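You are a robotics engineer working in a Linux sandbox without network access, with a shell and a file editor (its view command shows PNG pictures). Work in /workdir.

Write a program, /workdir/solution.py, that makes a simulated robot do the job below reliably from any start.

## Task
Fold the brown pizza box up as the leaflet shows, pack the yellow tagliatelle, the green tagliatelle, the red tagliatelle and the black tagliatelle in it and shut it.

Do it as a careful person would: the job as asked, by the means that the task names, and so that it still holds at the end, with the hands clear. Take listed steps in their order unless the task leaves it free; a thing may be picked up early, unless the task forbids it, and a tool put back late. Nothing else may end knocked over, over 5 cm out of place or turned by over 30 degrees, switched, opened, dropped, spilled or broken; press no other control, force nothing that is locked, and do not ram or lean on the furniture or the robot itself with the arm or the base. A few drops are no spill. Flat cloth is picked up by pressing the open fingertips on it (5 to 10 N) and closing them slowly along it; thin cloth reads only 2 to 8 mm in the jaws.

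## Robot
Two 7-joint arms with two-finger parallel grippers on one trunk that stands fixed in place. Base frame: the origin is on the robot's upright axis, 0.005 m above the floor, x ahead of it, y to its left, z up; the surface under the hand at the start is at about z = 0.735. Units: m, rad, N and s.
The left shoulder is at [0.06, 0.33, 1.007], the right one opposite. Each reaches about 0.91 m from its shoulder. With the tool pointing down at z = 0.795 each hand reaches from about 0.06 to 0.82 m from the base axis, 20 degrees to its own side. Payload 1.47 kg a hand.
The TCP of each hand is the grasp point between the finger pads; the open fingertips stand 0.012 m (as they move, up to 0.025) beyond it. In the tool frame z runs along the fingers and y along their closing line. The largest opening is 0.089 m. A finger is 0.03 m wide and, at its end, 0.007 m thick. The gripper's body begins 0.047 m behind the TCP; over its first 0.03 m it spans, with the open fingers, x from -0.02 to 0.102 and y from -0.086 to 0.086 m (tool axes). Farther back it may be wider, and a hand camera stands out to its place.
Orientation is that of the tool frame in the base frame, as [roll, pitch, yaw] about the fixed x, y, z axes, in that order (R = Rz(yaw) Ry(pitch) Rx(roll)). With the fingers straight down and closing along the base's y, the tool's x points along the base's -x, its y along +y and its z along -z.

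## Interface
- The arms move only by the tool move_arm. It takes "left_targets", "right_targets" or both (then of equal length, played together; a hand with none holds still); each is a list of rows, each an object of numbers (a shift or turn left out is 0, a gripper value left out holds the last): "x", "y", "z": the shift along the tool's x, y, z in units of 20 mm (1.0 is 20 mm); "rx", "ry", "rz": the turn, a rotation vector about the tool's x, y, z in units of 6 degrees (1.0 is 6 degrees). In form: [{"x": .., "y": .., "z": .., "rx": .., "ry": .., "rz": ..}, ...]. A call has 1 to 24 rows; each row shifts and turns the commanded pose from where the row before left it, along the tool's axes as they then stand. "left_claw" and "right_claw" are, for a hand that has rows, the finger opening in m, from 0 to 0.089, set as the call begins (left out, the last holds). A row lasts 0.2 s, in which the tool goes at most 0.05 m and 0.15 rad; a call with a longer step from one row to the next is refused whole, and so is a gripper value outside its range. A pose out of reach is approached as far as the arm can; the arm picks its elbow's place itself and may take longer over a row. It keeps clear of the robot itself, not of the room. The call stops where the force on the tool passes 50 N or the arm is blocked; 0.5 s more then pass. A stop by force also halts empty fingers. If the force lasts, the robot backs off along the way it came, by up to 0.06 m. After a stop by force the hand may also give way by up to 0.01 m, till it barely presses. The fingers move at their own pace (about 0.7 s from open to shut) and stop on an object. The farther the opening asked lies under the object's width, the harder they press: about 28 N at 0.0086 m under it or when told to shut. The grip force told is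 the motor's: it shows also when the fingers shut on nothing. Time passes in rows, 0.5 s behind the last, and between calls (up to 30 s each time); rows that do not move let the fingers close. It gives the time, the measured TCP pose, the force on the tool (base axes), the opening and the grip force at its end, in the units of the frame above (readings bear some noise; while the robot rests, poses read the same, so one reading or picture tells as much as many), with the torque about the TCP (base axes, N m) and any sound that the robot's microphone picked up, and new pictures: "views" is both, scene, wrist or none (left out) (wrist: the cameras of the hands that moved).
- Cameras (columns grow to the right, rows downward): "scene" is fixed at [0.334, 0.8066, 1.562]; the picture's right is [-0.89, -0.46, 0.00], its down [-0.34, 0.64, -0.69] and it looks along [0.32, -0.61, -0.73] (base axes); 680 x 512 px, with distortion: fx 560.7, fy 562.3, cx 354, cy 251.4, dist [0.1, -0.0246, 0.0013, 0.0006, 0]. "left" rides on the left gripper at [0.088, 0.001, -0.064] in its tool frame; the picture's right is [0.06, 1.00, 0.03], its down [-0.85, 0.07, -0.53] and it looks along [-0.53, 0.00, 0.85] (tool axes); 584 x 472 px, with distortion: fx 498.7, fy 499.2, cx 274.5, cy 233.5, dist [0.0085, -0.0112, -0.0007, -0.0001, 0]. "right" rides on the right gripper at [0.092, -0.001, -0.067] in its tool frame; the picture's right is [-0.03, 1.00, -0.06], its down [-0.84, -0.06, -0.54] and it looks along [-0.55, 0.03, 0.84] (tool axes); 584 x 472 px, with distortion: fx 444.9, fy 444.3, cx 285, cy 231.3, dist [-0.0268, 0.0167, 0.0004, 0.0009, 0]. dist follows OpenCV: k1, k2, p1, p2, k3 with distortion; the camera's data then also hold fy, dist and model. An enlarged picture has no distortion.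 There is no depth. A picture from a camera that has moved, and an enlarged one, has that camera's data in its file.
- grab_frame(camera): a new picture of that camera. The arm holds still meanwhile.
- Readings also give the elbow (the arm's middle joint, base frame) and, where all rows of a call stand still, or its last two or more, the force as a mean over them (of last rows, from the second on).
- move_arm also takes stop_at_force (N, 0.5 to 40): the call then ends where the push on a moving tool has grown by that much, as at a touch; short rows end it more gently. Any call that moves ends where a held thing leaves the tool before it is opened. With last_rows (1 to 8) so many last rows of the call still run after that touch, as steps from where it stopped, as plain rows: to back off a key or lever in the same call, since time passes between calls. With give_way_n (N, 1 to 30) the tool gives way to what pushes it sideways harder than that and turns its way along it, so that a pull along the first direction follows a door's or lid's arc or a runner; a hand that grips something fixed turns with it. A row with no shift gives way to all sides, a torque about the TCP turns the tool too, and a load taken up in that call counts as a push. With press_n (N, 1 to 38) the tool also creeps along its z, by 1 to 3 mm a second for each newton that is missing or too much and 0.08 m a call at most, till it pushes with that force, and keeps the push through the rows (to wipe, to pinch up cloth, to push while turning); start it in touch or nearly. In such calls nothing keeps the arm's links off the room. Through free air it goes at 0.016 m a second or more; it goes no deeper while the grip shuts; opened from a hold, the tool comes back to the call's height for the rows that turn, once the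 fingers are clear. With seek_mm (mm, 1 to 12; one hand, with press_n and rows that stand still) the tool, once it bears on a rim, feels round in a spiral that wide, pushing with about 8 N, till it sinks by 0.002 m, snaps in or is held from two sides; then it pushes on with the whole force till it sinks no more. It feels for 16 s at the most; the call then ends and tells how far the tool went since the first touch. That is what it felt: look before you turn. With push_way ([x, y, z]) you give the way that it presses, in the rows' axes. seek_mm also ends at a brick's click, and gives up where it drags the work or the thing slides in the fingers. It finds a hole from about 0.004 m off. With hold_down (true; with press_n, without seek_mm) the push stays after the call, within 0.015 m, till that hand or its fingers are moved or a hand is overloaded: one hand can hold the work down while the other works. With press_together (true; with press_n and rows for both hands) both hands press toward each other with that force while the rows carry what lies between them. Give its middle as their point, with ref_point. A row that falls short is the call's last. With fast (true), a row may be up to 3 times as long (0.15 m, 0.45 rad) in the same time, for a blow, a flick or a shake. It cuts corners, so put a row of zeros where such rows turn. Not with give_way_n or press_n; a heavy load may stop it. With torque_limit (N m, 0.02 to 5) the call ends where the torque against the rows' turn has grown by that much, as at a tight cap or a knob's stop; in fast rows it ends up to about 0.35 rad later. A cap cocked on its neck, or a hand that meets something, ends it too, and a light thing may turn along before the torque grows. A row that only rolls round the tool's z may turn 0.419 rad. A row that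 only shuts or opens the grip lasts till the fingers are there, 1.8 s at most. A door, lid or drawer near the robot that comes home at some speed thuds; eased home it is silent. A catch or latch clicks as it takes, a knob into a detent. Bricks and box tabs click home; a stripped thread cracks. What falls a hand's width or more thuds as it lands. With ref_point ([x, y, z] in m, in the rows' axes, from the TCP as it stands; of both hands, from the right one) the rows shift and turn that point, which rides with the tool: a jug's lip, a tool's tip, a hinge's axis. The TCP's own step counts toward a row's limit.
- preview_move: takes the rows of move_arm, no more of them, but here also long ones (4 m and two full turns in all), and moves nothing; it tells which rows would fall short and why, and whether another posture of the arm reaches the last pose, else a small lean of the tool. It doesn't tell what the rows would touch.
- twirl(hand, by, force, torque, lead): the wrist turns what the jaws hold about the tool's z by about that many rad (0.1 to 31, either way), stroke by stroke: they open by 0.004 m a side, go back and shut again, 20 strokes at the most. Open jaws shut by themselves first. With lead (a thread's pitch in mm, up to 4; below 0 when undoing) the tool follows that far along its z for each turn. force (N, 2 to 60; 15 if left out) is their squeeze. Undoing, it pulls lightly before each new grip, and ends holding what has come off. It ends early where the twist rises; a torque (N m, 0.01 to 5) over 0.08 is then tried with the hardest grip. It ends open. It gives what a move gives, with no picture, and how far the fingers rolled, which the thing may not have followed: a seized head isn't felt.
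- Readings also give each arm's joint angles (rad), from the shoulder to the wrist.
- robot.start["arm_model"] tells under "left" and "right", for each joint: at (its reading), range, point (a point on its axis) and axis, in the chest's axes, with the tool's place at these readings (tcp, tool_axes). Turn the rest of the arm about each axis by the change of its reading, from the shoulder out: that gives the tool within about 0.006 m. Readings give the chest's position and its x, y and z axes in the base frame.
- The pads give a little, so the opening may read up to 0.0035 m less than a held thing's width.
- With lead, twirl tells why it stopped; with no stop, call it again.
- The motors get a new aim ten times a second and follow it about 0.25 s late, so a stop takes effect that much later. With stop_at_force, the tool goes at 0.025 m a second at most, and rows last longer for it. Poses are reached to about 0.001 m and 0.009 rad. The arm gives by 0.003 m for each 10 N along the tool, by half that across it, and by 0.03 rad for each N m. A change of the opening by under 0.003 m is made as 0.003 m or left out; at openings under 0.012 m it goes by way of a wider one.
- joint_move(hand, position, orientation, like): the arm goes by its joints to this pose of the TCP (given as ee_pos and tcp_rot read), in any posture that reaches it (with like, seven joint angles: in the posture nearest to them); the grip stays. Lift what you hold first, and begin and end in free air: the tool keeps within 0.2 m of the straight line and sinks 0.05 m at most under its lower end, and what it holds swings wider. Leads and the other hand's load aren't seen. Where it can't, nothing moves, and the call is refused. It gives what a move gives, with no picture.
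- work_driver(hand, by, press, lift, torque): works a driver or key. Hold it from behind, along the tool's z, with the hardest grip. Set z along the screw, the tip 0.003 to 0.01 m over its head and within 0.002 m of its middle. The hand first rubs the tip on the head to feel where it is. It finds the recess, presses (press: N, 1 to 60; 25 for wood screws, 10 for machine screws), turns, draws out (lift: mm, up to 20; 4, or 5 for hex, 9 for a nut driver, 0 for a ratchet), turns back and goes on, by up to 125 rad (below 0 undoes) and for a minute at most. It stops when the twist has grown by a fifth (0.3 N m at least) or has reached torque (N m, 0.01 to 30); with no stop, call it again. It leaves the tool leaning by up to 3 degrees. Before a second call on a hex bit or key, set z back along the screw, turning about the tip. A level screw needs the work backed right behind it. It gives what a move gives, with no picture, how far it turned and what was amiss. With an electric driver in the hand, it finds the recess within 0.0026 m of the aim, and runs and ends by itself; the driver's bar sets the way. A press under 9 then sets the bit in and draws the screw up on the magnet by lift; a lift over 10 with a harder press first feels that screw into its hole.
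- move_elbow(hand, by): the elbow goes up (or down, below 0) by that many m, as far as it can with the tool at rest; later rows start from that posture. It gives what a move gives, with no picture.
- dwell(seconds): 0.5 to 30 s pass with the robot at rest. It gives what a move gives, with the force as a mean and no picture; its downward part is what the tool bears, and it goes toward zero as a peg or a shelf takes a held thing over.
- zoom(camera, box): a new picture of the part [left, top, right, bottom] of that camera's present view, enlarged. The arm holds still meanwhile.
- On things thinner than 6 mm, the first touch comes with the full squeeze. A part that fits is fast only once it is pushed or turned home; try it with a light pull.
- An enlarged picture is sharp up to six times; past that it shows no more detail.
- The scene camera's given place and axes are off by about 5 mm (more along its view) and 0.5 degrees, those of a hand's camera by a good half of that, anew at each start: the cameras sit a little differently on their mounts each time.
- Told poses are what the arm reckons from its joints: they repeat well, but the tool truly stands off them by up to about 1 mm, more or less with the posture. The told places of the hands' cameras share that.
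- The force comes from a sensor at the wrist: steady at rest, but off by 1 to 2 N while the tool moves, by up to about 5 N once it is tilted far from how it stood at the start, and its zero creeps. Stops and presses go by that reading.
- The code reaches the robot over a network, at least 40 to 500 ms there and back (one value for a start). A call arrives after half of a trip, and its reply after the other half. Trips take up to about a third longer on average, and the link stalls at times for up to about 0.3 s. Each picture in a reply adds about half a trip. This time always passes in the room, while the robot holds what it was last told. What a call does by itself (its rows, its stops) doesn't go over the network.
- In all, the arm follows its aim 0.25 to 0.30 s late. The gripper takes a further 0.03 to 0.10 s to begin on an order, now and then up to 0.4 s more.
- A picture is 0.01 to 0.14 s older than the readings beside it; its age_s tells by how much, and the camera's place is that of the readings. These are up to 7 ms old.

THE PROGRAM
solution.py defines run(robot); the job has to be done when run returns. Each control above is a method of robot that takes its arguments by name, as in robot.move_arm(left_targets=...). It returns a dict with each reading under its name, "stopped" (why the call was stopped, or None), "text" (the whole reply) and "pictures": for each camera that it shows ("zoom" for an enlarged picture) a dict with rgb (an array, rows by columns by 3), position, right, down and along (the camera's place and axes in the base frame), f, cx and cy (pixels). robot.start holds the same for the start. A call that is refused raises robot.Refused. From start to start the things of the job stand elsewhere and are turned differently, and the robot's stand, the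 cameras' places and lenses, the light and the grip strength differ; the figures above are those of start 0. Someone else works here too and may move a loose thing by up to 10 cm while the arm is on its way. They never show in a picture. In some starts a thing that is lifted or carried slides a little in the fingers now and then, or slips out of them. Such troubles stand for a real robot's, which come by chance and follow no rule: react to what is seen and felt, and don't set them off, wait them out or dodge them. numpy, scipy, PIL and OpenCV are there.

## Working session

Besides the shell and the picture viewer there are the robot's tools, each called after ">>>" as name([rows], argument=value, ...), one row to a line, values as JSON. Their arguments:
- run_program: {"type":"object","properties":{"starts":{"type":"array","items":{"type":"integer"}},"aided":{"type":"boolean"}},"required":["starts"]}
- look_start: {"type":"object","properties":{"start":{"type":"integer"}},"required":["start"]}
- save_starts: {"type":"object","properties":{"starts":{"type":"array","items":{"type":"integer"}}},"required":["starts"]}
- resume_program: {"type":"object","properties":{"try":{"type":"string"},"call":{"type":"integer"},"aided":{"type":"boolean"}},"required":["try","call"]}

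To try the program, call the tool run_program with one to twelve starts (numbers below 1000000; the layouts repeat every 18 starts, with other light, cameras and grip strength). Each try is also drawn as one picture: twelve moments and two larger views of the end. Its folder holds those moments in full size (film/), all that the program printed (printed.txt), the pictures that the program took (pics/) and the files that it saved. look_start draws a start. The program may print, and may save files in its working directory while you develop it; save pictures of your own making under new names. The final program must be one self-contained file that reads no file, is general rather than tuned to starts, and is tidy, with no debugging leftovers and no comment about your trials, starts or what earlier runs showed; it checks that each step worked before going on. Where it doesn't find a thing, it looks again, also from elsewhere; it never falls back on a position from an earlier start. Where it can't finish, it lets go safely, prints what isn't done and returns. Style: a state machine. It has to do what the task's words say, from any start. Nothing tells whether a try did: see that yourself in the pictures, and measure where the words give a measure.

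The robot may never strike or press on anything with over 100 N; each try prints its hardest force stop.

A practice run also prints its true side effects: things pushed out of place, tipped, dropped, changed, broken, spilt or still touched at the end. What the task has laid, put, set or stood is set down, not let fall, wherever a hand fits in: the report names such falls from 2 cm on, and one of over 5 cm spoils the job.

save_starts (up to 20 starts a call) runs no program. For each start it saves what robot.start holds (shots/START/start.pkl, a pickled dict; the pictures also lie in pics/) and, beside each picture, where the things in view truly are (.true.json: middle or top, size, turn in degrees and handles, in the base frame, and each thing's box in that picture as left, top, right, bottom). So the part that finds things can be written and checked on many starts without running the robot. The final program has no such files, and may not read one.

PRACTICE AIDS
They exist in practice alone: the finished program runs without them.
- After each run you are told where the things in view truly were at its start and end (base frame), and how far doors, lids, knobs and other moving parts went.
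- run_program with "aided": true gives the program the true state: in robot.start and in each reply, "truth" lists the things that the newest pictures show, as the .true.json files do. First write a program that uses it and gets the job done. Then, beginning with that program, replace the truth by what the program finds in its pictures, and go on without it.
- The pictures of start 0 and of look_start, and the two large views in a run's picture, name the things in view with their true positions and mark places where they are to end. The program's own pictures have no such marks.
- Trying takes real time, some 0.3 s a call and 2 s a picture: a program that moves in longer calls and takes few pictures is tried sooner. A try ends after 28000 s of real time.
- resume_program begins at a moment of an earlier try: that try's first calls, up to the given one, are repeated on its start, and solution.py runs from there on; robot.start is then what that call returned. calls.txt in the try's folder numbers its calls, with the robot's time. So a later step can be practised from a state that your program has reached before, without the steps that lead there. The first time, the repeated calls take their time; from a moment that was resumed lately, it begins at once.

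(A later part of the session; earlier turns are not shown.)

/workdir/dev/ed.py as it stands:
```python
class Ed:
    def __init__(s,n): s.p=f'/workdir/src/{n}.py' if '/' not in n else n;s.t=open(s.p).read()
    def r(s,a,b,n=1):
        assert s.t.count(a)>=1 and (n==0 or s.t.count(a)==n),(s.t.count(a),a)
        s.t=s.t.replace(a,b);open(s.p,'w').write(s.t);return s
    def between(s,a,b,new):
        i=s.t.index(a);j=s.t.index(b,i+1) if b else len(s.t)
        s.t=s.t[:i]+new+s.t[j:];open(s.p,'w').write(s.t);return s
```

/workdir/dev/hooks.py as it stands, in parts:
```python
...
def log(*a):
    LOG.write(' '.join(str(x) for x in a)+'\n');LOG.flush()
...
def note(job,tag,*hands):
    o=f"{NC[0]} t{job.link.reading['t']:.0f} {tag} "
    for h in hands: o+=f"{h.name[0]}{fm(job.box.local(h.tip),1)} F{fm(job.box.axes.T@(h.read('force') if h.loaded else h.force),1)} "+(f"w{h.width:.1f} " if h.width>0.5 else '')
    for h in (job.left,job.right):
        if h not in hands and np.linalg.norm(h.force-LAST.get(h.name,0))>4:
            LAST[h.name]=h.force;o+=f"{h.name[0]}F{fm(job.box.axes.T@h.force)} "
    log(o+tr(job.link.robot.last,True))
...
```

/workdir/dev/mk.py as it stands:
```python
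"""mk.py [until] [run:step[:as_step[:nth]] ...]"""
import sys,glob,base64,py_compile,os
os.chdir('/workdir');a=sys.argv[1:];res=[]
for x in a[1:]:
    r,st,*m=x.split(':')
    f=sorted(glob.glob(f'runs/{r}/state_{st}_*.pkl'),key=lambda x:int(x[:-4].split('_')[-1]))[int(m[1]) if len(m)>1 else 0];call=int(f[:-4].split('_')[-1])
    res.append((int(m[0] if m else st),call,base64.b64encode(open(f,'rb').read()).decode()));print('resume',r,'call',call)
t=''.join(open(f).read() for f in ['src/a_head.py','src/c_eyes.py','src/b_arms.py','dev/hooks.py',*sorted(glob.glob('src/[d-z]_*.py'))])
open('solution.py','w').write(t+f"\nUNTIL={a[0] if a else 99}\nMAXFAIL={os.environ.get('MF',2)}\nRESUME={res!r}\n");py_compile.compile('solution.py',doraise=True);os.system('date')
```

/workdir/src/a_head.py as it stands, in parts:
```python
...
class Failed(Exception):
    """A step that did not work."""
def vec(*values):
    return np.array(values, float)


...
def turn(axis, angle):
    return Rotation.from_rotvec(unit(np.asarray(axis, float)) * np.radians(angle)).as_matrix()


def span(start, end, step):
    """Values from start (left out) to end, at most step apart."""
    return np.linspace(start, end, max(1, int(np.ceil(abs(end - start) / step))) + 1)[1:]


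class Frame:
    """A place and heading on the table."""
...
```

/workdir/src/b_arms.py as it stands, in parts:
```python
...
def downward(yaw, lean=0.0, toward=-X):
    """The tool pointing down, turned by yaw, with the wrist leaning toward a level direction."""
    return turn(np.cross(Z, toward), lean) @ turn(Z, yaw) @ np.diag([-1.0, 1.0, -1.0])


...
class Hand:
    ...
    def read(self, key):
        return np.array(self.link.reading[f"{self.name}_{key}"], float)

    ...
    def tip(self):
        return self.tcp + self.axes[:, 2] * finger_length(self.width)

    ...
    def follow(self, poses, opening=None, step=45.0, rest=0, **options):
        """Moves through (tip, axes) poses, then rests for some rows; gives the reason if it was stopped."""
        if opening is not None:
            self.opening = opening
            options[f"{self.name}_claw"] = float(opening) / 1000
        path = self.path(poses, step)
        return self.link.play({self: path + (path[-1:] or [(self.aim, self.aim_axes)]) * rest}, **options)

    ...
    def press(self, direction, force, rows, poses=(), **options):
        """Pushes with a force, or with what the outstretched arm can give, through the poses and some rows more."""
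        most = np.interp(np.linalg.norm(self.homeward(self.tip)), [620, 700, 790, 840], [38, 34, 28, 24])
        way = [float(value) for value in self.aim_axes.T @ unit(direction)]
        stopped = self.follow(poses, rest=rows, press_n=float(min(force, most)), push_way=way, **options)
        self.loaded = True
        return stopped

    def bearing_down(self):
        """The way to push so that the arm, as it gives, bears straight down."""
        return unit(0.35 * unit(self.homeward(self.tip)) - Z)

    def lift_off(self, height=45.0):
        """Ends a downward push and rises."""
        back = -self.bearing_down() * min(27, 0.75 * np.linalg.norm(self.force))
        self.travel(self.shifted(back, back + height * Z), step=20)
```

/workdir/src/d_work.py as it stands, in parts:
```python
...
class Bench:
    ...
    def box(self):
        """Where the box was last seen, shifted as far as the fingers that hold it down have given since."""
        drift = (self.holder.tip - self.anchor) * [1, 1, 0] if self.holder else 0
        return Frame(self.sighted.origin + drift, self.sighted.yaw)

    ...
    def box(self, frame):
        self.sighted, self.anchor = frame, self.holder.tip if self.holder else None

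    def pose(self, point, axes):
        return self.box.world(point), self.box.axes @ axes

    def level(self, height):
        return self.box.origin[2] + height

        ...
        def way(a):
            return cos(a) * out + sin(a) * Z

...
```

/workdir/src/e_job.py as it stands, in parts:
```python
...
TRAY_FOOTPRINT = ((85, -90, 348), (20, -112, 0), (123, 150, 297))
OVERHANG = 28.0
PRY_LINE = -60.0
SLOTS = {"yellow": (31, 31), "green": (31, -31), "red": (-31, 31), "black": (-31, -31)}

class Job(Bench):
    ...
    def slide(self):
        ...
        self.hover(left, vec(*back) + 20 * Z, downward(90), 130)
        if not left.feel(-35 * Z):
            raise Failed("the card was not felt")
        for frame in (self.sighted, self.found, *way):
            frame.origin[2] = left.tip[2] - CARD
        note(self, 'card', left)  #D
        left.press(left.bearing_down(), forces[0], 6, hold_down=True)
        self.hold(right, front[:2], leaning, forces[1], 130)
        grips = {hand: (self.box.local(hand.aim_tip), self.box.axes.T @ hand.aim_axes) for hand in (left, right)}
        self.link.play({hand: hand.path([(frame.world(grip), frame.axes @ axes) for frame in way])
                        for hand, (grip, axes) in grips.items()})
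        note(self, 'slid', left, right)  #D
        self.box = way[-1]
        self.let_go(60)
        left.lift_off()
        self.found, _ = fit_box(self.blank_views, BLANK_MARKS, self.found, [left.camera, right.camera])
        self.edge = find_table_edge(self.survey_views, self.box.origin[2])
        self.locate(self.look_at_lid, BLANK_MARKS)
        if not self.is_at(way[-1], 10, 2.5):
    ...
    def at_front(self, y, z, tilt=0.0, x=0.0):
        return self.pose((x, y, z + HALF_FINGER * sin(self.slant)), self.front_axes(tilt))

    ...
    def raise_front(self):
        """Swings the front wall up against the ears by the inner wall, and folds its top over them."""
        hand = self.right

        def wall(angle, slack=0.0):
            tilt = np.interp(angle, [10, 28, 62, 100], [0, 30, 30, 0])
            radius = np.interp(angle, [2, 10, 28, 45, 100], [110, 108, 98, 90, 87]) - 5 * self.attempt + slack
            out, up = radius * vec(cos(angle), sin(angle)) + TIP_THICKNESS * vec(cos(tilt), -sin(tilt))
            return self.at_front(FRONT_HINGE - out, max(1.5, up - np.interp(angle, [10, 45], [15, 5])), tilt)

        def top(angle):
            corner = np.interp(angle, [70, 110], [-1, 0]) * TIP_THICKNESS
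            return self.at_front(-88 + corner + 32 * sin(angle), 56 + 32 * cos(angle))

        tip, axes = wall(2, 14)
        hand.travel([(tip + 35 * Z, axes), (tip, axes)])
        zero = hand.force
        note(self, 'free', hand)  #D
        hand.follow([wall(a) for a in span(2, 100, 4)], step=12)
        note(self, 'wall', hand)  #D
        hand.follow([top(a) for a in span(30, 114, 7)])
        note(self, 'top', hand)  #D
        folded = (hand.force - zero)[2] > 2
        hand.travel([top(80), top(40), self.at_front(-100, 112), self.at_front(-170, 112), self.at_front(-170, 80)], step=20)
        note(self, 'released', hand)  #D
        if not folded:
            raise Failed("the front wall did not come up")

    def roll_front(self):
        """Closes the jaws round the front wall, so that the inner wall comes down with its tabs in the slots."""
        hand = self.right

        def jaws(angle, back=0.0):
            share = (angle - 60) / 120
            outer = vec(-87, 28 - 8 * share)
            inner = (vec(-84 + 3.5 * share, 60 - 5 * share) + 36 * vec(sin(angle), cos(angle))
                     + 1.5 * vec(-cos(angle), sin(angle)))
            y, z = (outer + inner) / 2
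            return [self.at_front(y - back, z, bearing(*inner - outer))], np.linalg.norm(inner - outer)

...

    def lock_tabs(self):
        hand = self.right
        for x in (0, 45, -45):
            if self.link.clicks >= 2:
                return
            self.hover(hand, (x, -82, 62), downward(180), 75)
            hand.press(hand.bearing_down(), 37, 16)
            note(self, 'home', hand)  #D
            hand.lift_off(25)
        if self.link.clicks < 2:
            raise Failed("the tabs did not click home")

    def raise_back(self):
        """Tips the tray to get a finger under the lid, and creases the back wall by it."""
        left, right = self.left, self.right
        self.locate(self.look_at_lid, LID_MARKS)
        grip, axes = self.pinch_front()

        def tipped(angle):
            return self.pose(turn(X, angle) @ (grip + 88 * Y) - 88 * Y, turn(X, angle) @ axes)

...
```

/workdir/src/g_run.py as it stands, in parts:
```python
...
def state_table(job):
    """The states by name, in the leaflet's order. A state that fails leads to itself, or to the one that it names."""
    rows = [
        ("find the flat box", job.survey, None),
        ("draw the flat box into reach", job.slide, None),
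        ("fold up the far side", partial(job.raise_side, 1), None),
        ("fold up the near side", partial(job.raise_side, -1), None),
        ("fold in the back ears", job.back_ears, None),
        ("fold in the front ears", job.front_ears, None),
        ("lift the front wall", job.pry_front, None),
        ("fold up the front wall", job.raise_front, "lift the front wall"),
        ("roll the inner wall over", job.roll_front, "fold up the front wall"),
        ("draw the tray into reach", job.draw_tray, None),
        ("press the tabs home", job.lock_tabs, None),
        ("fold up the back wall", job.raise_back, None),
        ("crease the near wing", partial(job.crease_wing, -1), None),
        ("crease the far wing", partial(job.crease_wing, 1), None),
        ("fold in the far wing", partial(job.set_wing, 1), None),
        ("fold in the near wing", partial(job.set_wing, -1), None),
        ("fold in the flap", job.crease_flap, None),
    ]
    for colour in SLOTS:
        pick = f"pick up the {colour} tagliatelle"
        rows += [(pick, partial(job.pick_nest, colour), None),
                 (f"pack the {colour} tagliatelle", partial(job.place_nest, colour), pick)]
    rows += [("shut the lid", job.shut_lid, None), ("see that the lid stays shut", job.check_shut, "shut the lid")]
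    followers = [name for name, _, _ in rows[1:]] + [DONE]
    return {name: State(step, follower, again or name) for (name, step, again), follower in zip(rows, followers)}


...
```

>>> resume_program(try="048_start4", call=114, aided=true)

```text
start 4: the program ran to its end; ended at 272 s after 23 calls; force stops 0; side effects: gift box is still touched; gift box inner is still touched; picture: runs/049_start4/film.png
truly, at the start (base frame, m): brown pizza box middle [0.61, 0.265, 0.74], turned 29.0 degrees; tagliatelle middle [0.6, -0.186, 0.752], turned 76.0 degrees; brown pizza box inside top [0.609, 0.266, 0.742], turned 29.0 degrees; tagliatelle middle [0.681, -0.094, 0.752], turned -146.0 degrees; tagliatelle middle [0.57, 0.007, 0.752], turned 27.0 degrees; tagliatelle middle [0.799, -0.108, 0.752], turned -153.0 degrees; brown pizza box left back ear middle [0.461, 0.311, 0.74], turned to 0.0 degrees (shut 90.0, open 0.0); brown pizza box left side middle [0.515, 0.213, 0.74], turned to 0.0 degrees (shut 90.0, open 0.0); brown pizza box left lid wing middle [0.416, 0.415, 0.74], turned to 0.0 degrees (shut 90.0, open 0.0); brown pizza box back wall middle [0.555, 0.364, 0.74], turned to -0.0 degrees (shut 90.0, open 0.0); yellow salt vial middle [0.68, -0.29, 0.794], turned -80.0 degrees; brown pizza box left front ear middle [0.569, 0.114, 0.74], turned to -0.0 degrees (shut 90.0, open 0.0); brown pizza box lid middle [0.503, 0.459, 0.74], turned to -0.0 degrees (shut 90.0, open 0.0); brown pizza box front wall middle [0.664, 0.166, 0.74], turned to -0.0 degrees (shut 90.0, open 0.0); brown pizza box right back ear middle [0.65, 0.416, 0.74], turned to 0.0 degrees (shut 90.0, open 0.0); brown pizza box wall top middle [0.679, 0.139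, 0.74], turned to -0.0 degrees (shut 90.0, open 0.0)
truly, at the end (base frame, m): brown pizza box middle [0.581, 0.284, 0.74], turned 5.0 degrees; brown pizza box inside top [0.581, 0.285, 0.742], turned 5.0 degrees; tagliatelle middle [0.57, 0.007, 0.752], turned 27.0 degrees; tagliatelle middle [0.799, -0.108, 0.752], turned -153.0 degrees; brown pizza box wall top middle [0.588, 0.196, 0.796], turned to 46.4 degrees (shut 90.0, open 0.0); brown pizza box inner wall middle [0.587, 0.217, 0.78], turned to 90.9 degrees (shut 90.0, open 0.0); brown pizza box front wall middle [0.588, 0.195, 0.767], turned to 85.7 degrees (shut 90.0, open 0.0); brown pizza box left back ear middle [0.521, 0.364, 0.768], turned to 85.6 degrees (shut 90.0, open 0.0); brown pizza box back wall middle [0.571, 0.397, 0.74], turned to 0.1 degrees (shut 90.0, open 0.0); brown pizza box right back ear middle [0.627, 0.374, 0.768], turned to 84.6 degrees (shut 90.0, open 0.0); brown pizza box left front ear middle [0.535, 0.196, 0.768], turned to 89.2 degrees (shut 90.0, open 0.0); brown pizza box right front ear middle [0.641, 0.205, 0.768], turned to 89.2 degrees (shut 90.0, open 0.0); brown pizza box left side middle [0.499, 0.277, 0.767], turned to 88.0 degrees (shut 90.0, open 0.0); brown pizza box right side middle [0.663, 0.291, 0.767], turned to 88.0 degrees (shut 90.0, open 0.0); brown pizza box lid middle [0.562, 0.504, 0.74], turned to -0.1 degrees (shut 90.0, open 0.0); brown pizza box left lid wing middle [0.465, 0.499, 0.74], turned to 0.1 degrees (shut 90.0, open 0.0)
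truly, parts that move: brown pizza box left back ear turns from 90 (shut) to 0 (open) degrees: 0 at the start, -78.9 to 168.5 on the way, 85.6 at the end; brown pizza box left side turns from 90 (shut) to 0 (open) degrees: 0 at the start, 0 to 162 on the way, 88 at the end; brown pizza box left lid wing turns from 90 (shut) to 0 (open) degrees: 0 at the start, 0 to 0.1 on the way, 0.1 at the end; brown pizza box back wall turns from 90 (shut) to 0 (open) degrees: -0 at the start, -0 to 0.1 on the way, 0.1 at the end; brown pizza box left front ear turns from 90 (shut) to 0 (open) degrees: -0 at the start, -78.9 to 162.8 on the way, 89.2 at the end; brown pizza box lid turns from 90 (shut) to 0 (open) degrees: -0 at the start, -0.1 to -0 on the way, -0.1 at the end; brown pizza box front wall turns from 90 (shut) to 0 (open) degrees: -0 at the start, -0 to 92.1 on the way, 85.7 at the end; brown pizza box right back ear turns from 90 (shut) to 0 (open) degrees: 0 at the start, -78.9 to 168.2 on the way, 84.6 at the end
```

```bash
cd /workdir && cat runs/049_start4/log.txt | cut -c1-200; ls runs/049_start4/*.png
```

```text
== 8 114 ll the inner wall over
   ! 119 stopped in row 2 (right hand): the held thing left the tool; the commanded pose is now the measured one
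123 t251 vee r(2.0 -77.4 36.0) F(-1.2 -3.1 12.0) w23.3 lF(-1 1 28) err(1.4 -0.6)-0.4 F=90 I=105 LBe=86 LFe=90 Ls=86 RBe=85 RFe=90 Rs=86 T=44 
124 t252 low r(-0.7 -74.2 10.2) F(-0.6 1.6 1.0) w32.6 I=103 T=51 
127 t258 closed r(1.0 -81.6 17.1) F(1.0 -2.2 2.5) w14.1 I=120 Ls=88 Rs=88 T=52 
128 t259 heeled r(25.3 -81.4 33.2) F(-2.9 -1.3 -1.8) w13.7 err(2.9 -0.5)1.6 T=51 
   ! 131 stopped in row 4 (right hand): the held thing left the tool; the commanded pose is now the measured one
132 t263 borne r(25.7 -83.4 24.1) F(2.8 4.1 11.6) w12.6 T=57 
133 t266 pinch r(25.7 -83.7 23.7) F(4.9 4.6 20.0) w9.6 I=119 T=61 
134 t269 eased r(25.6 -83.3 21.9) F(6.1 3.4 29.0) w15.5 I=105 T=70 
136 t272 off r(18.4 -87.8 57.0) F(0.2 2.9 0.7) w32.6 err(1.7 -0.5)0.6 F=86 I=91 T=46 
== 9 136 aw the tray into reach
END draw the tray into reach real312 box(581 284 740)5 F=86 I=91 LBe=86 LFe=89 Ls=88 RBe=85 RFe=89 Rs=88 T=46 
runs/049_start4/film.png
runs/049_start4/s130_heel.png
runs/049_start4/s137_end.png
```

View /workdir/runs/049_start4/s130_heel.png

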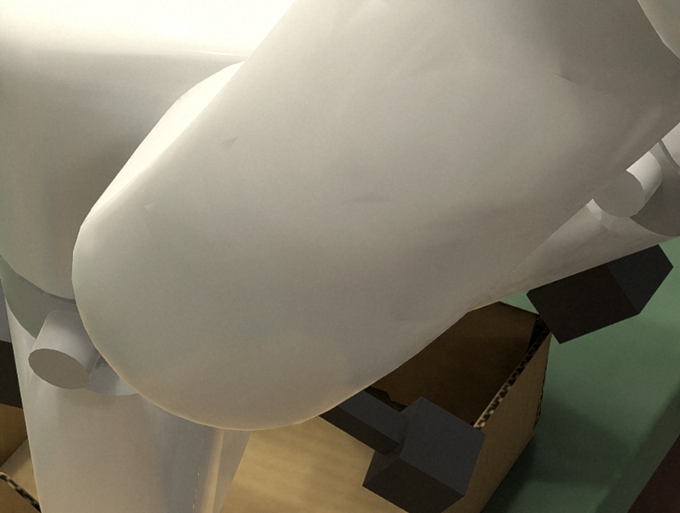

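```bash
cd /workdir && python3 - <<'E'
exec(open('/workdir/dev/ed.py').read())
e=Ed('e_job')
e.between("        for opening in (25, 18, 12.5)","    def pinch_front",'''        for opening in (25, 18):
            hand.follow([self.at_front(-88 + opening / 2, 9)], opening, step=1.5)
        note(self, 'closed', hand)  #D
        hand.follow([self.pose((30, -80, 30), turn(Y, -45) @ downward(180))], 15, step=5)
        note(self, 'heeled', hand)  #D
        for opening in (15.0, 0.0, 13.0, 0.0, 13.0, 0.0, 13.0, 26.0):
            hand.press(hand.bearing_down(), 37, 10, opening=opening, hold_down=True)
            note(self, 'borne', hand)  #D
        hand.lift_off(70)
        note(self, 'off', hand)  #D

''')
E
MF=0 python3 dev/mk.py 9 048_start4:8
```

```text
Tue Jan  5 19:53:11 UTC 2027
resume 048_start4 call 114
```

>>> resume_program(try="048_start4", call=114, aided=true)

```text
start 4: the program ran to its end; ended at 284 s after 25 calls; force stops 0; side effects: gift box is still touched; picture: runs/050_start4/film.png
truly, at the start (base frame, m): brown pizza box middle [0.61, 0.265, 0.74], turned 29.0 degrees; tagliatelle middle [0.6, -0.186, 0.752], turned 76.0 degrees; brown pizza box inside top [0.609, 0.266, 0.742], turned 29.0 degrees; tagliatelle middle [0.681, -0.094, 0.752], turned -146.0 degrees; tagliatelle middle [0.57, 0.007, 0.752], turned 27.0 degrees; tagliatelle middle [0.799, -0.108, 0.752], turned -153.0 degrees; brown pizza box left back ear middle [0.461, 0.311, 0.74], turned to 0.0 degrees (shut 90.0, open 0.0); brown pizza box left side middle [0.515, 0.213, 0.74], turned to 0.0 degrees (shut 90.0, open 0.0); brown pizza box left lid wing middle [0.416, 0.415, 0.74], turned to 0.0 degrees (shut 90.0, open 0.0); brown pizza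 box back wall middle [0.555, 0.364, 0.74], turned to -0.0 degrees (shut 90.0, open 0.0); yellow salt vial middle [0.68, -0.29, 0.794], turned -80.0 degrees; brown pizza box left front ear middle [0.569, 0.114, 0.74], turned to -0.0 degrees (shut 90.0, open 0.0); brown pizza box lid middle [0.503, 0.459, 0.74], turned to -0.0 degrees (shut 90.0, open 0.0); brown pizza box front wall middle [0.664, 0.166, 0.74], turned to -0.0 degrees (shut 90.0, open 0.0); brown pizza box right back ear middle [0.65, 0.416, 0.74], turned to 0.0 degrees (shut 90.0, open 0.0); brown pizza box wall top middle [0.679, 0.139, 0.74], turned to -0.0 degrees (shut 90.0, open 0.0)
truly, at the end (base frame, m): brown pizza box middle [0.581, 0.285, 0.74], turned 5.0 degrees; brown pizza box inside top [0.581, 0.287, 0.742], turned 5.0 degrees; tagliatelle middle [0.799, -0.108, 0.752], turned -153.0 degrees; brown pizza box wall top middle [0.589, 0.202, 0.793], turned to 87.2 degrees (shut 90.0, open 0.0); brown pizza box left back ear middle [0.521, 0.366, 0.767], turned to 85.6 degrees (shut 90.0, open 0.0); brown pizza box back wall middle [0.571, 0.398, 0.74], turned to 0.0 degrees (shut 90.0, open 0.0); brown pizza box right back ear middle [0.626, 0.376, 0.767], turned to 84.6 degrees (shut 90.0, open 0.0); brown pizza box inner wall middle [0.589, 0.206, 0.767], turned to 92.0 degrees (shut 90.0, open 0.0); brown pizza box front wall middle [0.589, 0.199, 0.767], turned to 89.5 degrees (shut 90.0, open 0.0); brown pizza box left side middle [0.5, 0.278, 0.767], turned to 89.1 degrees (shut 90.0, open 0.0); brown pizza box right side middle [0.663, 0.293, 0.767], turned to 89.1 degrees (shut 90.0, open 0.0); brown pizza box lid middle [0.561, 0.506, 0.74], turned to -0.0 degrees (shut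 90.0, open 0.0); brown pizza box left lid wing middle [0.464, 0.5, 0.74], turned to 0.1 degrees (shut 90.0, open 0.0); brown pizza box right lid wing middle [0.658, 0.518, 0.74], turned to 0.0 degrees (shut 90.0, open 0.0); brown pizza box lid flap middle [0.552, 0.609, 0.74], turned to 0.0 degrees (shut 90.0, open 0.0); pizza box leaflet middle [1.015, 0.308, 0.871], turned -92.0 degrees
truly, parts that move: brown pizza box left back ear turns from 90 (shut) to 0 (open) degrees: 0 at the start, 0 to 85.6 on the way, 85.6 at the end; brown pizza box left side turns from 90 (shut) to 0 (open) degrees: 0 at the start, 0 to 89.1 on the way, 89.1 at the end; brown pizza box left lid wing turns from 90 (shut) to 0 (open) degrees: 0 at the start, 0 to 0.1 on the way, 0.1 at the end; brown pizza box back wall turns from 90 (shut) to 0 (open) degrees: -0 at the start, -0 to -0 on the way, 0 at the end; brown pizza box left front ear turns from 90 (shut) to 0 (open) degrees: -0 at the start, -0 to 98.3 on the way, 89.6 at the end; brown pizza box lid turns from 90 (shut) to 0 (open) degrees: -0 at the start, -0 to -0 on the way, -0 at the end; brown pizza box front wall turns from 90 (shut) to 0 (open) degrees: -0 at the start, -0 to 91.3 on the way, 89.5 at the end; brown pizza box right back ear turns from 90 (shut) to 0 (open) degrees: 0 at the start, 0 to 84.6 on the way, 84.6 at the end
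```

```bash
cd /workdir && cat runs/050_start4/log.txt | cut -c1-200
```

```text
== 8 114 ll the inner wall over
   ! 119 stopped in row 2 (right hand): the held thing left the tool; the commanded pose is now the measured one
123 t251 vee r(2.0 -77.4 36.0) F(-1.2 -3.1 12.0) w23.3 lF(-1 1 28) err(1.4 -0.6)-0.4 F=90 I=105 LBe=86 LFe=90 Ls=86 RBe=85 RFe=90 Rs=86 T=44 
124 t252 low r(-0.7 -74.2 10.2) F(-0.6 1.6 1.0) w32.6 I=103 T=51 
126 t257 closed r(0.9 -80.0 17.3) F(1.1 -4.0 2.0) w16.6 I=117 Ls=88 Rs=88 
127 t258 heeled r(26.6 -80.0 30.0) F(-3.0 -2.0 -1.1) w16.6 err(2.0 -0.5)0.6 I=118 T=49 
   ! 128 stopped in row 4 (right hand): the held thing left the tool; the commanded pose is now the measured one
129 t262 borne r(26.6 -81.4 19.9) F(6.9 4.7 21.0) w14.4 I=112 T=62 
130 t264 borne r(26.1 -83.8 19.3) F(6.2 3.9 26.7) w9.6 I=114 T=66 
   ! 131 heard: click, click
131 t267 borne r(25.9 -82.9 16.7) F(7.0 3.7 28.6) w12.6 I=95 T=84 
132 t270 borne r(25.7 -83.7 16.7) F(5.3 0.3 32.2) w10.0 Ls=89 Rs=89 T=86 
133 t273 borne r(25.9 -83.2 16.8) F(7.0 3.0 28.4) w12.9 I=93 
134 t276 borne r(25.7 -83.7 16.9) F(5.4 1.8 28.9) w10.0 
135 t279 borne r(25.6 -83.2 16.6) F(4.0 0.6 30.6) w12.9 T=88 
136 t282 borne r(25.5 -83.0 16.6) F(3.9 0.7 30.5) w25.5 
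137 t284 off r(23.5 -85.6 76.5) F(0.5 -0.2 0.4) w25.5 
== 9 137 aw the tray into reach
END draw the tray into reach real65 box(581 285 740)5 F=90 I=92 LBe=86 LFe=90 Ls=89 RBe=85 RFe=90 Rs=89 T=87 
```

```bash
cd /workdir && python3 - <<'E'
exec(open('/workdir/dev/ed.py').read())
e=Ed('e_job')
e.between("        note(self, 'closed', hand)","    def pinch_front",'''        note(self, 'closed', hand)  #D
        if hand.tip[2] > self.level(35):
            raise Failed("the inner wall did not come down")

    def lock_tabs(self):
        """Bears on the wall's top with the heel of the hand while the jaws steer the tabs into their slots."""
        hand, heard = self.right, self.link.clicks
        hand.follow([self.pose((30, -80, 30), turn(Y, -45) @ downward(180))], 15, step=5)
        for opening in (15, 0, 13, 0, 13, 0, 13, 26):
            hand.press(hand.bearing_down(), 35, 8, opening=opening, hold_down=True)
        note(self, 'borne', hand)  #D
        hand.lift_off(70)
        if self.link.clicks == heard:
            raise Failed("they did not click")

''')
i=e.t.rindex("    def lock_tabs(self):");j=e.t.index("    def raise_back");e.r(e.t[i:j],"")
e.r("so that the inner wall comes down with its tabs in the slots","so that the inner wall comes down over the ears")
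e.r("outer = vec(-87, 28","outer = vec(-88.5, 28")
e.r("span(30, 114, 7)","span(30, 104, 7)")
e.r('''        grips = {hand''','''        beyond = Frame(way[-1].origin + SLIP * (way[-1].origin - self.box.origin),
                       way[-1].yaw + SLIP * (way[-1].yaw - self.box.yaw))
        grips = {hand''')
e.r('''frame.axes @ axes) for frame in way])
                        for hand''','''frame.axes @ axes) for frame in way + [beyond]])
                        for hand''')
e.r("OVERHANG = 28.0\n","OVERHANG = 28.0\nSLIP = 0.1  # the share of a drag by which the card lags behind the fingers\n")
g=Ed('g_run')
g.r('''        ("press the tabs home", job.lock_tabs, None),
''','')
g.r('''        ("draw the tray into''','''        ("press the tabs home", job.lock_tabs, "roll the inner wall over"),
        ("draw the tray into''')
E
cat > dev/sum.sh <<'E'
#!/bin/bash
# sum.sh run : failures and end of each start
for d in /workdir/runs/$1_start*; do echo "## $(basename $d)"; grep -B${2:-1} "FAILED" $d/log.txt | grep -v "^--" | cut -c1-170; grep "passed its limit\|blocked\|out of reach\|clear of" $d/log.txt | cut -c1-130 | head -6; tail -1 $d/log.txt | cut -c1-200; done
E
chmod +x dev/sum.sh; MF=2 python3 dev/mk.py 99
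```

```text
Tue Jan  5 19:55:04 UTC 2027
```

>>> run_program(starts=[0,1,4,11], aided=true)

```text
start 0: the program ran to its end; ended at 238 s after 120 calls; force stops 0; side effects: gift box is still touched; picture: runs/051_start0/film.png
truly, at the start (base frame, m): brown pizza box middle [0.629, 0.198, 0.737], turned -15.0 degrees; tagliatelle middle [0.782, -0.044, 0.748], turned 110.0 degrees; brown pizza box inside top [0.629, 0.2, 0.738], turned -15.0 degrees; tagliatelle middle [0.484, -0.199, 0.748], turned 35.0 degrees; tagliatelle middle [0.632, -0.234, 0.748], turned 165.0 degrees; tagliatelle middle [0.65, -0.148, 0.748], turned -124.0 degrees; brown pizza box left side middle [0.524, 0.226, 0.737], turned to -0.0 degrees (shut 90.0, open 0.0); brown pizza box left front ear middle [0.496, 0.117, 0.737], turned to -0.0 degrees (shut 90.0, open 0.0); brown pizza box left back ear middle [0.553, 0.335, 0.737], turned to 0.0 degrees (shut 90.0, open 0.0); brown pizza box front wall middle [0.6, 0.089, 0.737], turned to -0.0 degrees (shut 90.0, open 0.0); brown pizza box wall top middle [0.592, 0.06, 0.737], turned to -0.0 degrees (shut 90.0, open 0.0); brown pizza box back wall middle [0.658, 0.308, 0.737], turned to -0.0 degrees (shut 90.0, open 0.0); brown pizza box inner wall middle [0.585, 0.031, 0.737], turned to -0.0 degrees (shut 90.0, open 0.0); brown pizza box left lid wing middle [0.592, 0.44, 0.737], turned to 0.0 degrees (shut 90.0, open 0.0); brown pizza box right side middle [0.734, 0.17, 0.737], turned to -0.0 degrees (shut 90.0, open 0.0); brown pizza box right front ear middle [0.705, 0.062, 0.737], turned to -0.0 degrees (shut 90.0, open 0.0)
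truly, at the end (base frame, m): brown pizza box middle [0.571, 0.202, 0.737], turned -9.0 degrees; tagliatelle middle [0.782, -0.044, 0.748], turned 110.0 degrees; tagliatelle middle [0.484, -0.199, 0.748], turned 35.0 degrees; tagliatelle middle [0.65, -0.148, 0.748], turned -124.0 degrees; brown pizza box left back ear middle [0.532, 0.294, 0.765], turned to 88.0 degrees (shut 90.0, open 0.0); brown pizza box back wall middle [0.589, 0.314, 0.737], turned to 0.0 degrees (shut 90.0, open 0.0); brown pizza box right back ear middle [0.638, 0.278, 0.766], turned to 84.0 degrees (shut 90.0, open 0.0); brown pizza box left side middle [0.489, 0.216, 0.764], turned to 87.1 degrees (shut 90.0, open 0.0); brown pizza box right side middle [0.653, 0.189, 0.763], turned to 85.6 degrees (shut 90.0, open 0.0); brown pizza box inner wall middle [0.543, 0.037, 0.752], turned to 32.9 degrees (shut 90.0, open 0.0); brown pizza box left front ear middle [0.503, 0.124, 0.765], turned to 80.3 degrees (shut 90.0, open 0.0); brown pizza box right front ear middle [0.61, 0.106, 0.766], turned to 80.1 degrees (shut 90.0, open 0.0); brown pizza box wall top middle [0.547, 0.061, 0.737], turned to 1.0 degrees (shut 90.0, open 0.0); brown pizza box lid middle [0.607, 0.421, 0.737], turned to -0.0 degrees (shut 90.0, open 0.0); brown pizza box front wall middle [0.552, 0.091, 0.737], turned to 0.3 degrees (shut 90.0, open 0.0); brown pizza box left lid wing middle [0.511, 0.44, 0.737], turned to 0.1 degrees (shut 90.0, open 0.0)
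truly, parts that move: brown pizza box left side turns from 90 (shut) to 0 (open) degrees: -0 at the start, -0.1 to 162.2 on the way, 87.1 at the end; brown pizza box left front ear turns from 90 (shut) to 0 (open) degrees: -0 at the start, -78.9 to 162.3 on the way, 80.3 at the end; brown pizza box left back ear turns from 90 (shut) to 0 (open) degrees: 0 at the start, -78.9 to 172 on the way, 88 at the end; brown pizza box front wall turns from 90 (shut) to 0 (open) degrees: -0 at the start, -0 to 4.1 on the way, 0.3 at the end; brown pizza box wall top turns from 90 (shut) to 0 (open) degrees: -0 at the start, -0.1 to 14.8 on the way, 1 at the end; brown pizza box back wall turns from 90 (shut) to 0 (open) degrees: -0 at the start, -0 to 0.3 on the way, 0 at the end; brown pizza box inner wall turns from 90 (shut) to 0 (open) degrees: -0 at the start, -0 to 68.9 on the way, 32.9 at the end; brown pizza box left lid wing turns from 90 (shut) to 0 (open) degrees: 0 at the start, 0 to 0.1 on the way, 0.1 at the end
Could not lift the front wall: the front wall slipped off the finger.
Could not lift the front wall: the front wall slipped off the finger.
Could not lift the front wall: the front wall slipped off the finger.

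start 1: the program ran to its end; ended at 543 s after 277 calls; force stops 0; side effects: none; picture: runs/051_start1/film.png
truly, at the start (base frame, m): brown pizza box middle [0.544, 0.11, 0.744], turned 20.0 degrees; tagliatelle middle [0.538, -0.153, 0.755], turned -131.0 degrees; brown pizza box inside top [0.543, 0.111, 0.745], turned 20.0 degrees; tagliatelle middle [0.704, -0.163, 0.755], turned 91.0 degrees; tagliatelle middle [0.55, -0.369, 0.755], turned 77.0 degrees; tagliatelle middle [0.63, -0.305, 0.755], turned -145.0 degrees; brown pizza box left side middle [0.442, 0.073, 0.744], turned to 0.0 degrees (shut 90.0, open 0.0); brown pizza box left front ear middle [0.48, -0.033, 0.744], turned to -0.0 degrees (shut 90.0, open 0.0); brown pizza box left back ear middle [0.404, 0.179, 0.744], turned to 0.0 degrees (shut 90.0, open 0.0); chilli oil bottle middle [0.596, -0.53, 0.843], turned 82.0 degrees; brown pizza box front wall middle [0.582, 0.003, 0.744], turned to -0.0 degrees (shut 90.0, open 0.0); brown pizza box back wall middle [0.506, 0.216, 0.744], turned to -0.0 degrees (shut 90.0, open 0.0); brown pizza box wall top middle [0.592, -0.025, 0.744], turned to -0.0 degrees (shut 90.0, open 0.0); brown pizza box inner wall middle [0.602, -0.053, 0.744], turned to -0.0 degrees (shut 90.0, open 0.0); brown pizza box left lid wing middle [0.376, 0.288, 0.744], turned to -0.0 degrees (shut 90.0, open 0.0); brown pizza box right side middle [0.646, 0.146, 0.744], turned to -0.0 degrees (shut 90.0, open 0.0)
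truly, at the end (base frame, m): brown pizza box middle [0.523, 0.023, 0.744], turned 0.0 degrees; tagliatelle middle [0.554, 0.057, 0.758], turned -106.0 degrees; brown pizza box inside top [0.523, 0.025, 0.745], turned 0.0 degrees; tagliatelle middle [0.553, -0.005, 0.758], turned 152.0 degrees; tagliatelle middle [0.55, -0.369, 0.755], turned 77.0 degrees; tagliatelle middle [0.63, -0.305, 0.755], turned -145.0 degrees; brown pizza box wall top middle [0.524, -0.06, 0.797], turned to 88.4 degrees (shut 90.0, open 0.0); brown pizza box front wall middle [0.524, -0.063, 0.77], turned to 89.5 degrees (shut 90.0, open 0.0); brown pizza box left front ear middle [0.471, -0.06, 0.77], turned to 89.6 degrees (shut 90.0, open 0.0); brown pizza box inner wall middle [0.523, -0.056, 0.771], turned to 90.8 degrees (shut 90.0, open 0.0); brown pizza box right front ear middle [0.576, -0.06, 0.77], turned to 89.6 degrees (shut 90.0, open 0.0); brown pizza box lid flap middle [0.522, 0.294, 0.881], turned to 54.3 degrees (shut 90.0, open 0.0); brown pizza box left side middle [0.441, 0.023, 0.77], turned to 89.4 degrees (shut 90.0, open 0.0); brown pizza box right side middle [0.605, 0.024, 0.77], turned to 89.4 degrees (shut 90.0, open 0.0); brown pizza box left lid wing middle [0.445, 0.215, 0.835], turned to 90.4 degrees (shut 90.0, open 0.0); brown pizza box right lid wing middle [0.599, 0.216, 0.835], turned to 90.4 degrees (shut 90.0, open 0.0)
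truly, parts that move: brown pizza box left side turns from 90 (shut) to 0 (open) degrees: 0 at the start, -0.1 to 161.9 on the way, 89.4 at the end; brown pizza box left front ear turns from 90 (shut) to 0 (open) degrees: -0 at the start, -78.9 to 159.5 on the way, 89.6 at the end; brown pizza box left back ear turns from 90 (shut) to 0 (open) degrees: 0 at the start, -78.9 to 166 on the way, 84.8 at the end; brown pizza box front wall turns from 90 (shut) to 0 (open) degrees: -0 at the start, -0.1 to 91.1 on the way, 89.5 at the end; brown pizza box back wall turns from 90 (shut) to 0 (open) degrees: -0 at the start, -0.1 to 75.1 on the way, 32.5 at the end; brown pizza box wall top turns from 90 (shut) to 0 (open) degrees: -0 at the start, -0.1 to 91.8 on the way, 88.4 at the end; brown pizza box inner wall turns from 90 (shut) to 0 (open) degrees: -0 at the start, -0 to 118.1 on the way, 90.8 at the end; brown pizza box left lid wing turns from 90 (shut) to 0 (open) degrees: -0 at the start, -0 to 172 on the way, 90.4 at the end
Could not press the tabs home: they did not click.
Could not crease the near wing: the box was lost from sight.
Could not pack the green tagliatelle: the box was lost from sight.

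start 4: the program ran to its end; ended at 367 s after 193 calls; force stops 0; side effects: none; picture: runs/051_start4/film.png
truly, at the start (base frame, m): brown pizza box middle [0.61, 0.265, 0.74], turned 29.0 degrees; tagliatelle middle [0.6, -0.186, 0.752], turned 76.0 degrees; brown pizza box inside top [0.609, 0.266, 0.742], turned 29.0 degrees; tagliatelle middle [0.681, -0.094, 0.752], turned -146.0 degrees; tagliatelle middle [0.57, 0.007, 0.752], turned 27.0 degrees; tagliatelle middle [0.799, -0.108, 0.752], turned -153.0 degrees; brown pizza box left back ear middle [0.461, 0.311, 0.74], turned to 0.0 degrees (shut 90.0, open 0.0); brown pizza box left side middle [0.515, 0.213, 0.74], turned to 0.0 degrees (shut 90.0, open 0.0); brown pizza box left lid wing middle [0.416, 0.415, 0.74], turned to 0.0 degrees (shut 90.0, open 0.0); brown pizza box back wall middle [0.555, 0.364, 0.74], turned to -0.0 degrees (shut 90.0, open 0.0); yellow salt vial middle [0.68, -0.29, 0.794], turned -80.0 degrees; brown pizza box left front ear middle [0.569, 0.114, 0.74], turned to -0.0 degrees (shut 90.0, open 0.0); brown pizza box lid middle [0.503, 0.459, 0.74], turned to -0.0 degrees (shut 90.0, open 0.0); brown pizza box front wall middle [0.664, 0.166, 0.74], turned to -0.0 degrees (shut 90.0, open 0.0); brown pizza box right back ear middle [0.65, 0.416, 0.74], turned to 0.0 degrees (shut 90.0, open 0.0); brown pizza box wall top middle [0.679, 0.139, 0.74], turned to -0.0 degrees (shut 90.0, open 0.0)
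truly, at the end (base frame, m): brown pizza box middle [0.594, 0.158, 0.74], turned 4.0 degrees; tagliatelle middle [0.6, -0.186, 0.752], turned 76.0 degrees; brown pizza box inside top [0.594, 0.16, 0.742], turned 4.0 degrees; tagliatelle middle [0.681, -0.094, 0.752], turned -146.0 degrees; tagliatelle middle [0.57, 0.007, 0.752], turned 27.0 degrees; tagliatelle middle [0.799, -0.108, 0.752], turned -153.0 degrees; brown pizza box wall top middle [0.6, 0.075, 0.793], turned to 85.5 degrees (shut 90.0, open 0.0); brown pizza box inner wall middle [0.6, 0.078, 0.767], turned to 93.7 degrees (shut 90.0, open 0.0); brown pizza box front wall middle [0.601, 0.071, 0.767], turned to 89.5 degrees (shut 90.0, open 0.0); brown pizza box left front ear middle [0.548, 0.071, 0.767], turned to 89.6 degrees (shut 90.0, open 0.0); brown pizza box right front ear middle [0.653, 0.079, 0.767], turned to 89.6 degrees (shut 90.0, open 0.0); brown pizza box left side middle [0.512, 0.152, 0.767], turned to 89.2 degrees (shut 90.0, open 0.0); brown pizza box right side middle [0.676, 0.164, 0.767], turned to 89.2 degrees (shut 90.0, open 0.0); brown pizza box left back ear middle [0.535, 0.238, 0.767], turned to 88.5 degrees (shut 90.0, open 0.0); brown pizza box right back ear middle [0.64, 0.247, 0.767], turned to 84.8 degrees (shut 90.0, open 0.0); brown pizza box back wall middle [0.586, 0.267, 0.753], turned to 30.0 degrees (shut 90.0, open 0.0)
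truly, parts that move: brown pizza box left back ear turns from 90 (shut) to 0 (open) degrees: 0 at the start, -78.9 to 172 on the way, 88.5 at the end; brown pizza box left side turns from 90 (shut) to 0 (open) degrees: 0 at the start, 0 to 162 on the way, 89.2 at the end; brown pizza box left lid wing turns from 90 (shut) to 0 (open) degrees: 0 at the start, 0 to 0.1 on the way, 0.1 at the end; brown pizza box back wall turns from 90 (shut) to 0 (open) degrees: -0 at the start, -0 to 30 on the way, 30 at the end; brown pizza box left front ear turns from 90 (shut) to 0 (open) degrees: -0 at the start, -78.9 to 163.1 on the way, 89.6 at the end; brown pizza box lid turns from 90 (shut) to 0 (open) degrees: -0 at the start, -1.1 to 13.6 on the way, -0.7 at the end; brown pizza box front wall turns from 90 (shut) to 0 (open) degrees: -0 at the start, -0 to 91.3 on the way, 89.5 at the end; brown pizza box right back ear turns from 90 (shut) to 0 (open) degrees: 0 at the start, -78.9 to 167.2 on the way, 84.8 at the end
Could not press the tabs home: they did not click.
Could not crease the near wing: the box was lost from sight.
Could not crease the near wing: the box was lost from sight.

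start 11: the program ran to its end; ended at 367 s after 176 calls; force stops 0; side effects: gift box is still touched; picture: runs/051_start11/film.png
truly, at the start (base frame, m): brown pizza box middle [0.609, 0.142, 0.739], turned -5.0 degrees; tagliatelle middle [0.625, -0.232, 0.75], turned -12.0 degrees; brown pizza box inside top [0.609, 0.144, 0.74], turned -5.0 degrees; tagliatelle middle [0.746, -0.169, 0.75], turned 6.0 degrees; tagliatelle middle [0.788, -0.299, 0.75], turned 67.0 degrees; tagliatelle middle [0.795, -0.066, 0.75], turned 132.0 degrees; brown pizza box left side middle [0.501, 0.152, 0.739], turned to -0.0 degrees (shut 90.0, open 0.0); brown pizza box left back ear middle [0.512, 0.264, 0.739], turned to 0.0 degrees (shut 90.0, open 0.0); brown pizza box left front ear middle [0.491, 0.04, 0.739], turned to -0.0 degrees (shut 90.0, open 0.0); brown pizza box back wall middle [0.62, 0.255, 0.739], turned to -0.0 degrees (shut 90.0, open 0.0); brown pizza box front wall middle [0.598, 0.029, 0.739], turned to -0.0 degrees (shut 90.0, open 0.0); brown pizza box inner wall middle [0.593, -0.03, 0.739], turned to -0.0 degrees (shut 90.0, open 0.0); brown pizza box wall top middle [0.595, 0.0, 0.739], turned to -0.0 degrees (shut 90.0, open 0.0); brown pizza box left lid wing middle [0.533, 0.375, 0.739], turned to 0.0 degrees (shut 90.0, open 0.0); brown pizza box lid middle [0.63, 0.362, 0.739], turned to 0.0 degrees (shut 90.0, open 0.0); brown pizza box right side middle [0.717, 0.132, 0.739], turned to -0.0 degrees (shut 90.0, open 0.0)
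truly, at the end (base frame, m): brown pizza box middle [0.584, 0.202, 0.739], turned 6.0 degrees; tagliatelle middle [0.625, -0.232, 0.75], turned -12.0 degrees; brown pizza box inside top [0.584, 0.203, 0.74], turned 6.0 degrees; tagliatelle middle [0.746, -0.169, 0.75], turned 6.0 degrees; tagliatelle middle [0.788, -0.299, 0.75], turned 67.0 degrees; tagliatelle middle [0.795, -0.066, 0.75], turned 132.0 degrees; brown pizza box left back ear middle [0.52, 0.281, 0.768], turned to 85.6 degrees (shut 90.0, open 0.0); brown pizza box back wall middle [0.572, 0.314, 0.739], turned to 0.0 degrees (shut 90.0, open 0.0); brown pizza box right back ear middle [0.63, 0.291, 0.768], turned to 88.7 degrees (shut 90.0, open 0.0); brown pizza box left side middle [0.5, 0.193, 0.765], turned to 83.9 degrees (shut 90.0, open 0.0); brown pizza box right side middle [0.668, 0.211, 0.765], turned to 84.0 degrees (shut 90.0, open 0.0); brown pizza box inner wall middle [0.594, 0.108, 0.794], turned to 71.9 degrees (shut 90.0, open 0.0); brown pizza box left front ear middle [0.538, 0.109, 0.768], turned to 82.9 degrees (shut 90.0, open 0.0); brown pizza box wall top middle [0.597, 0.083, 0.784], turned to 40.4 degrees (shut 90.0, open 0.0); brown pizza box right front ear middle [0.648, 0.121, 0.768], turned to 82.8 degrees (shut 90.0, open 0.0); brown pizza box front wall middle [0.595, 0.099, 0.76], turned to 51.9 degrees (shut 90.0, open 0.0)
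truly, parts that move: brown pizza box left side turns from 90 (shut) to 0 (open) degrees: -0 at the start, -0 to 161 on the way, 83.9 at the end; brown pizza box left back ear turns from 90 (shut) to 0 (open) degrees: 0 at the start, -75.8 to 166.9 on the way, 85.6 at the end; brown pizza box left front ear turns from 90 (shut) to 0 (open) degrees: -0 at the start, -75.9 to 162.2 on the way, 82.9 at the end; brown pizza box back wall turns from 90 (shut) to 0 (open) degrees: -0 at the start, -0 to 1 on the way, 0 at the end; brown pizza box front wall turns from 90 (shut) to 0 (open) degrees: -0 at the start, -0.1 to 91.4 on the way, 51.9 at the end; brown pizza box inner wall turns from 90 (shut) to 0 (open) degrees: -0 at the start, -0 to 122.3 on the way, 71.9 at the end; brown pizza box wall top turns from 90 (shut) to 0 (open) degrees: -0 at the start, -0.1 to 71.2 on the way, 40.4 at the end; brown pizza box left lid wing turns from 90 (shut) to 0 (open) degrees: 0 at the start, 0 to 0.1 on the way, 0.1 at the end
Could not press the tabs home: they did not click.
Could not press the tabs home: they did not click.
Could not press the tabs home: they did not click.
```

```bash
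cd /workdir && dev/sum.sh 051 2
```

```text
## 051_start0
96 t198 pry r(-0.0 -165.8 47.6) F(0.5 -2.4 1.2) F=2 I=63 T=12 
97 t199 off r(-0.5 -203.7 60.2) F(-0.3 0.2 -0.3) F=0 I=28 T=-0 
FAILED the front wall slipped off the finger
107 t217 pry r(-1.7 -167.0 27.5) F(0.0 -2.1 0.7) F=3 I=69 T=11 
108 t218 off r(-2.1 -205.3 39.3) F(-0.4 0.2 -0.4) F=0 I=32 T=0 
FAILED the front wall slipped off the finger
117 t235 pry r(-0.7 -168.7 16.8) F(0.1 -1.8 0.6) err(-0.4 -0.6)0.1 F=4 I=67 T=10 
118 t236 off r(-0.1 -207.8 29.8) F(-0.4 -0.3 -0.3) F=0 I=33 T=1 
FAILED the front wall slipped off the finger
END lift the front wall real314 box(571 202 737)-9 I=33 LBe=88 LFe=80 Ls=87 RBe=84 RFe=80 Rs=86 
## 051_start1
   ! 118 stopped in row 6 (right hand): the held thing left the tool; the commanded pose is now the measured one
126 t264 borne r(24.4 -80.2 20.1) F(4.8 2.6 35.1) w25.6 err(0.4 -0.9)0.7 I=106 T=70 
FAILED they did not click
183 locate err(0.2 -1.6)-0.4 moved (-2 2) 0.3 sup10 c0.48
185 locate err(-0.5 -1.9)-0.4 moved (-1 3) 0.4 sup6 c0.48
FAILED the box was lost from sight
273 locate err(0.3 -2.8)-0.5 moved (-1 0) 0.0 sup10 c0.53
275 locate err(0.1 -2.8)-0.7 moved (-0 0) 0.2 sup8 c0.53
FAILED the box was lost from sight
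   ! 176 left hand out of reach, approached as far as the arm can: row 7 (row 7: joint 1, 7 at its end (1 is at the shoulder); sho
END pick up the green tagliatelle real721 box(523 23 744)0 F=90 I=91 LFe=90 Lw=90 Ls=89 Fl=54 RFe=90 Rw=90 Rs=89 T=88 
## 051_start11
   ! 117 stopped in row 6 (right hand): the held thing left the tool; the commanded pose is now the measured one
125 t268 borne r(25.0 -82.9 18.1) F(3.6 -1.0 34.9) w25.9 lF(4 1 27) err(3.6 -0.4)3.3 I=107 T=70 
FAILED they did not click
   ! 142 stopped in row 4 (right hand): the held thing left the tool; the commanded pose is now the measured one
150 t316 borne r(26.2 -83.6 18.2) F(1.5 -0.2 35.7) w25.9 err(4.9 -0.4)4.3 I=109 T=70 
FAILED they did not click
   ! 165 stopped in row 6 (right hand): the held thing left the tool; the commanded pose is now the measured one
173 t363 borne r(26.0 -81.7 17.7) F(3.6 -0.0 35.2) w25.7 I=105 T=70 
FAILED they did not click
END roll the inner wall over real506 box(584 202 739)6 F=52 I=72 LBe=86 LFe=83 Ls=84 RBe=89 RFe=83 Rs=84 T=40 
## 051_start4
== 9 116 press the tabs home
125 t258 borne r(24.2 -82.5 18.8) F(3.4 0.2 30.0) w25.9 lF(3 -0 27) err(4.4 0.1)2.3 I=109 T=70 
FAILED they did not click
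182 locate err(-0.6 -2.2)-1.0 moved (1 2) 0.5 sup6 c0.35
184 locate err(21.1 -2.7)-0.7 moved (-21 3) 0.3 sup10 c0.08
FAILED the box was lost from sight
189 locate err(-0.5 -2.7)-0.7 moved (1 3) 0.3 sup6 c0.44
191 locate err(-0.2 -2.4)-0.7 moved (0 3) 0.3 sup6 c0.45
FAILED the box was lost from sight
   ! 192 right hand out of reach, approached as far as the arm can: row 4 (row 4: the arm is stretched; short by 0.021 m and 0.0 r
END crease the near wing real502 box(594 158 740)4 B=30 F=90 I=94 LBe=88 LFe=90 Ls=89 RBe=85 RFe=90 Rs=89 T=86 
```

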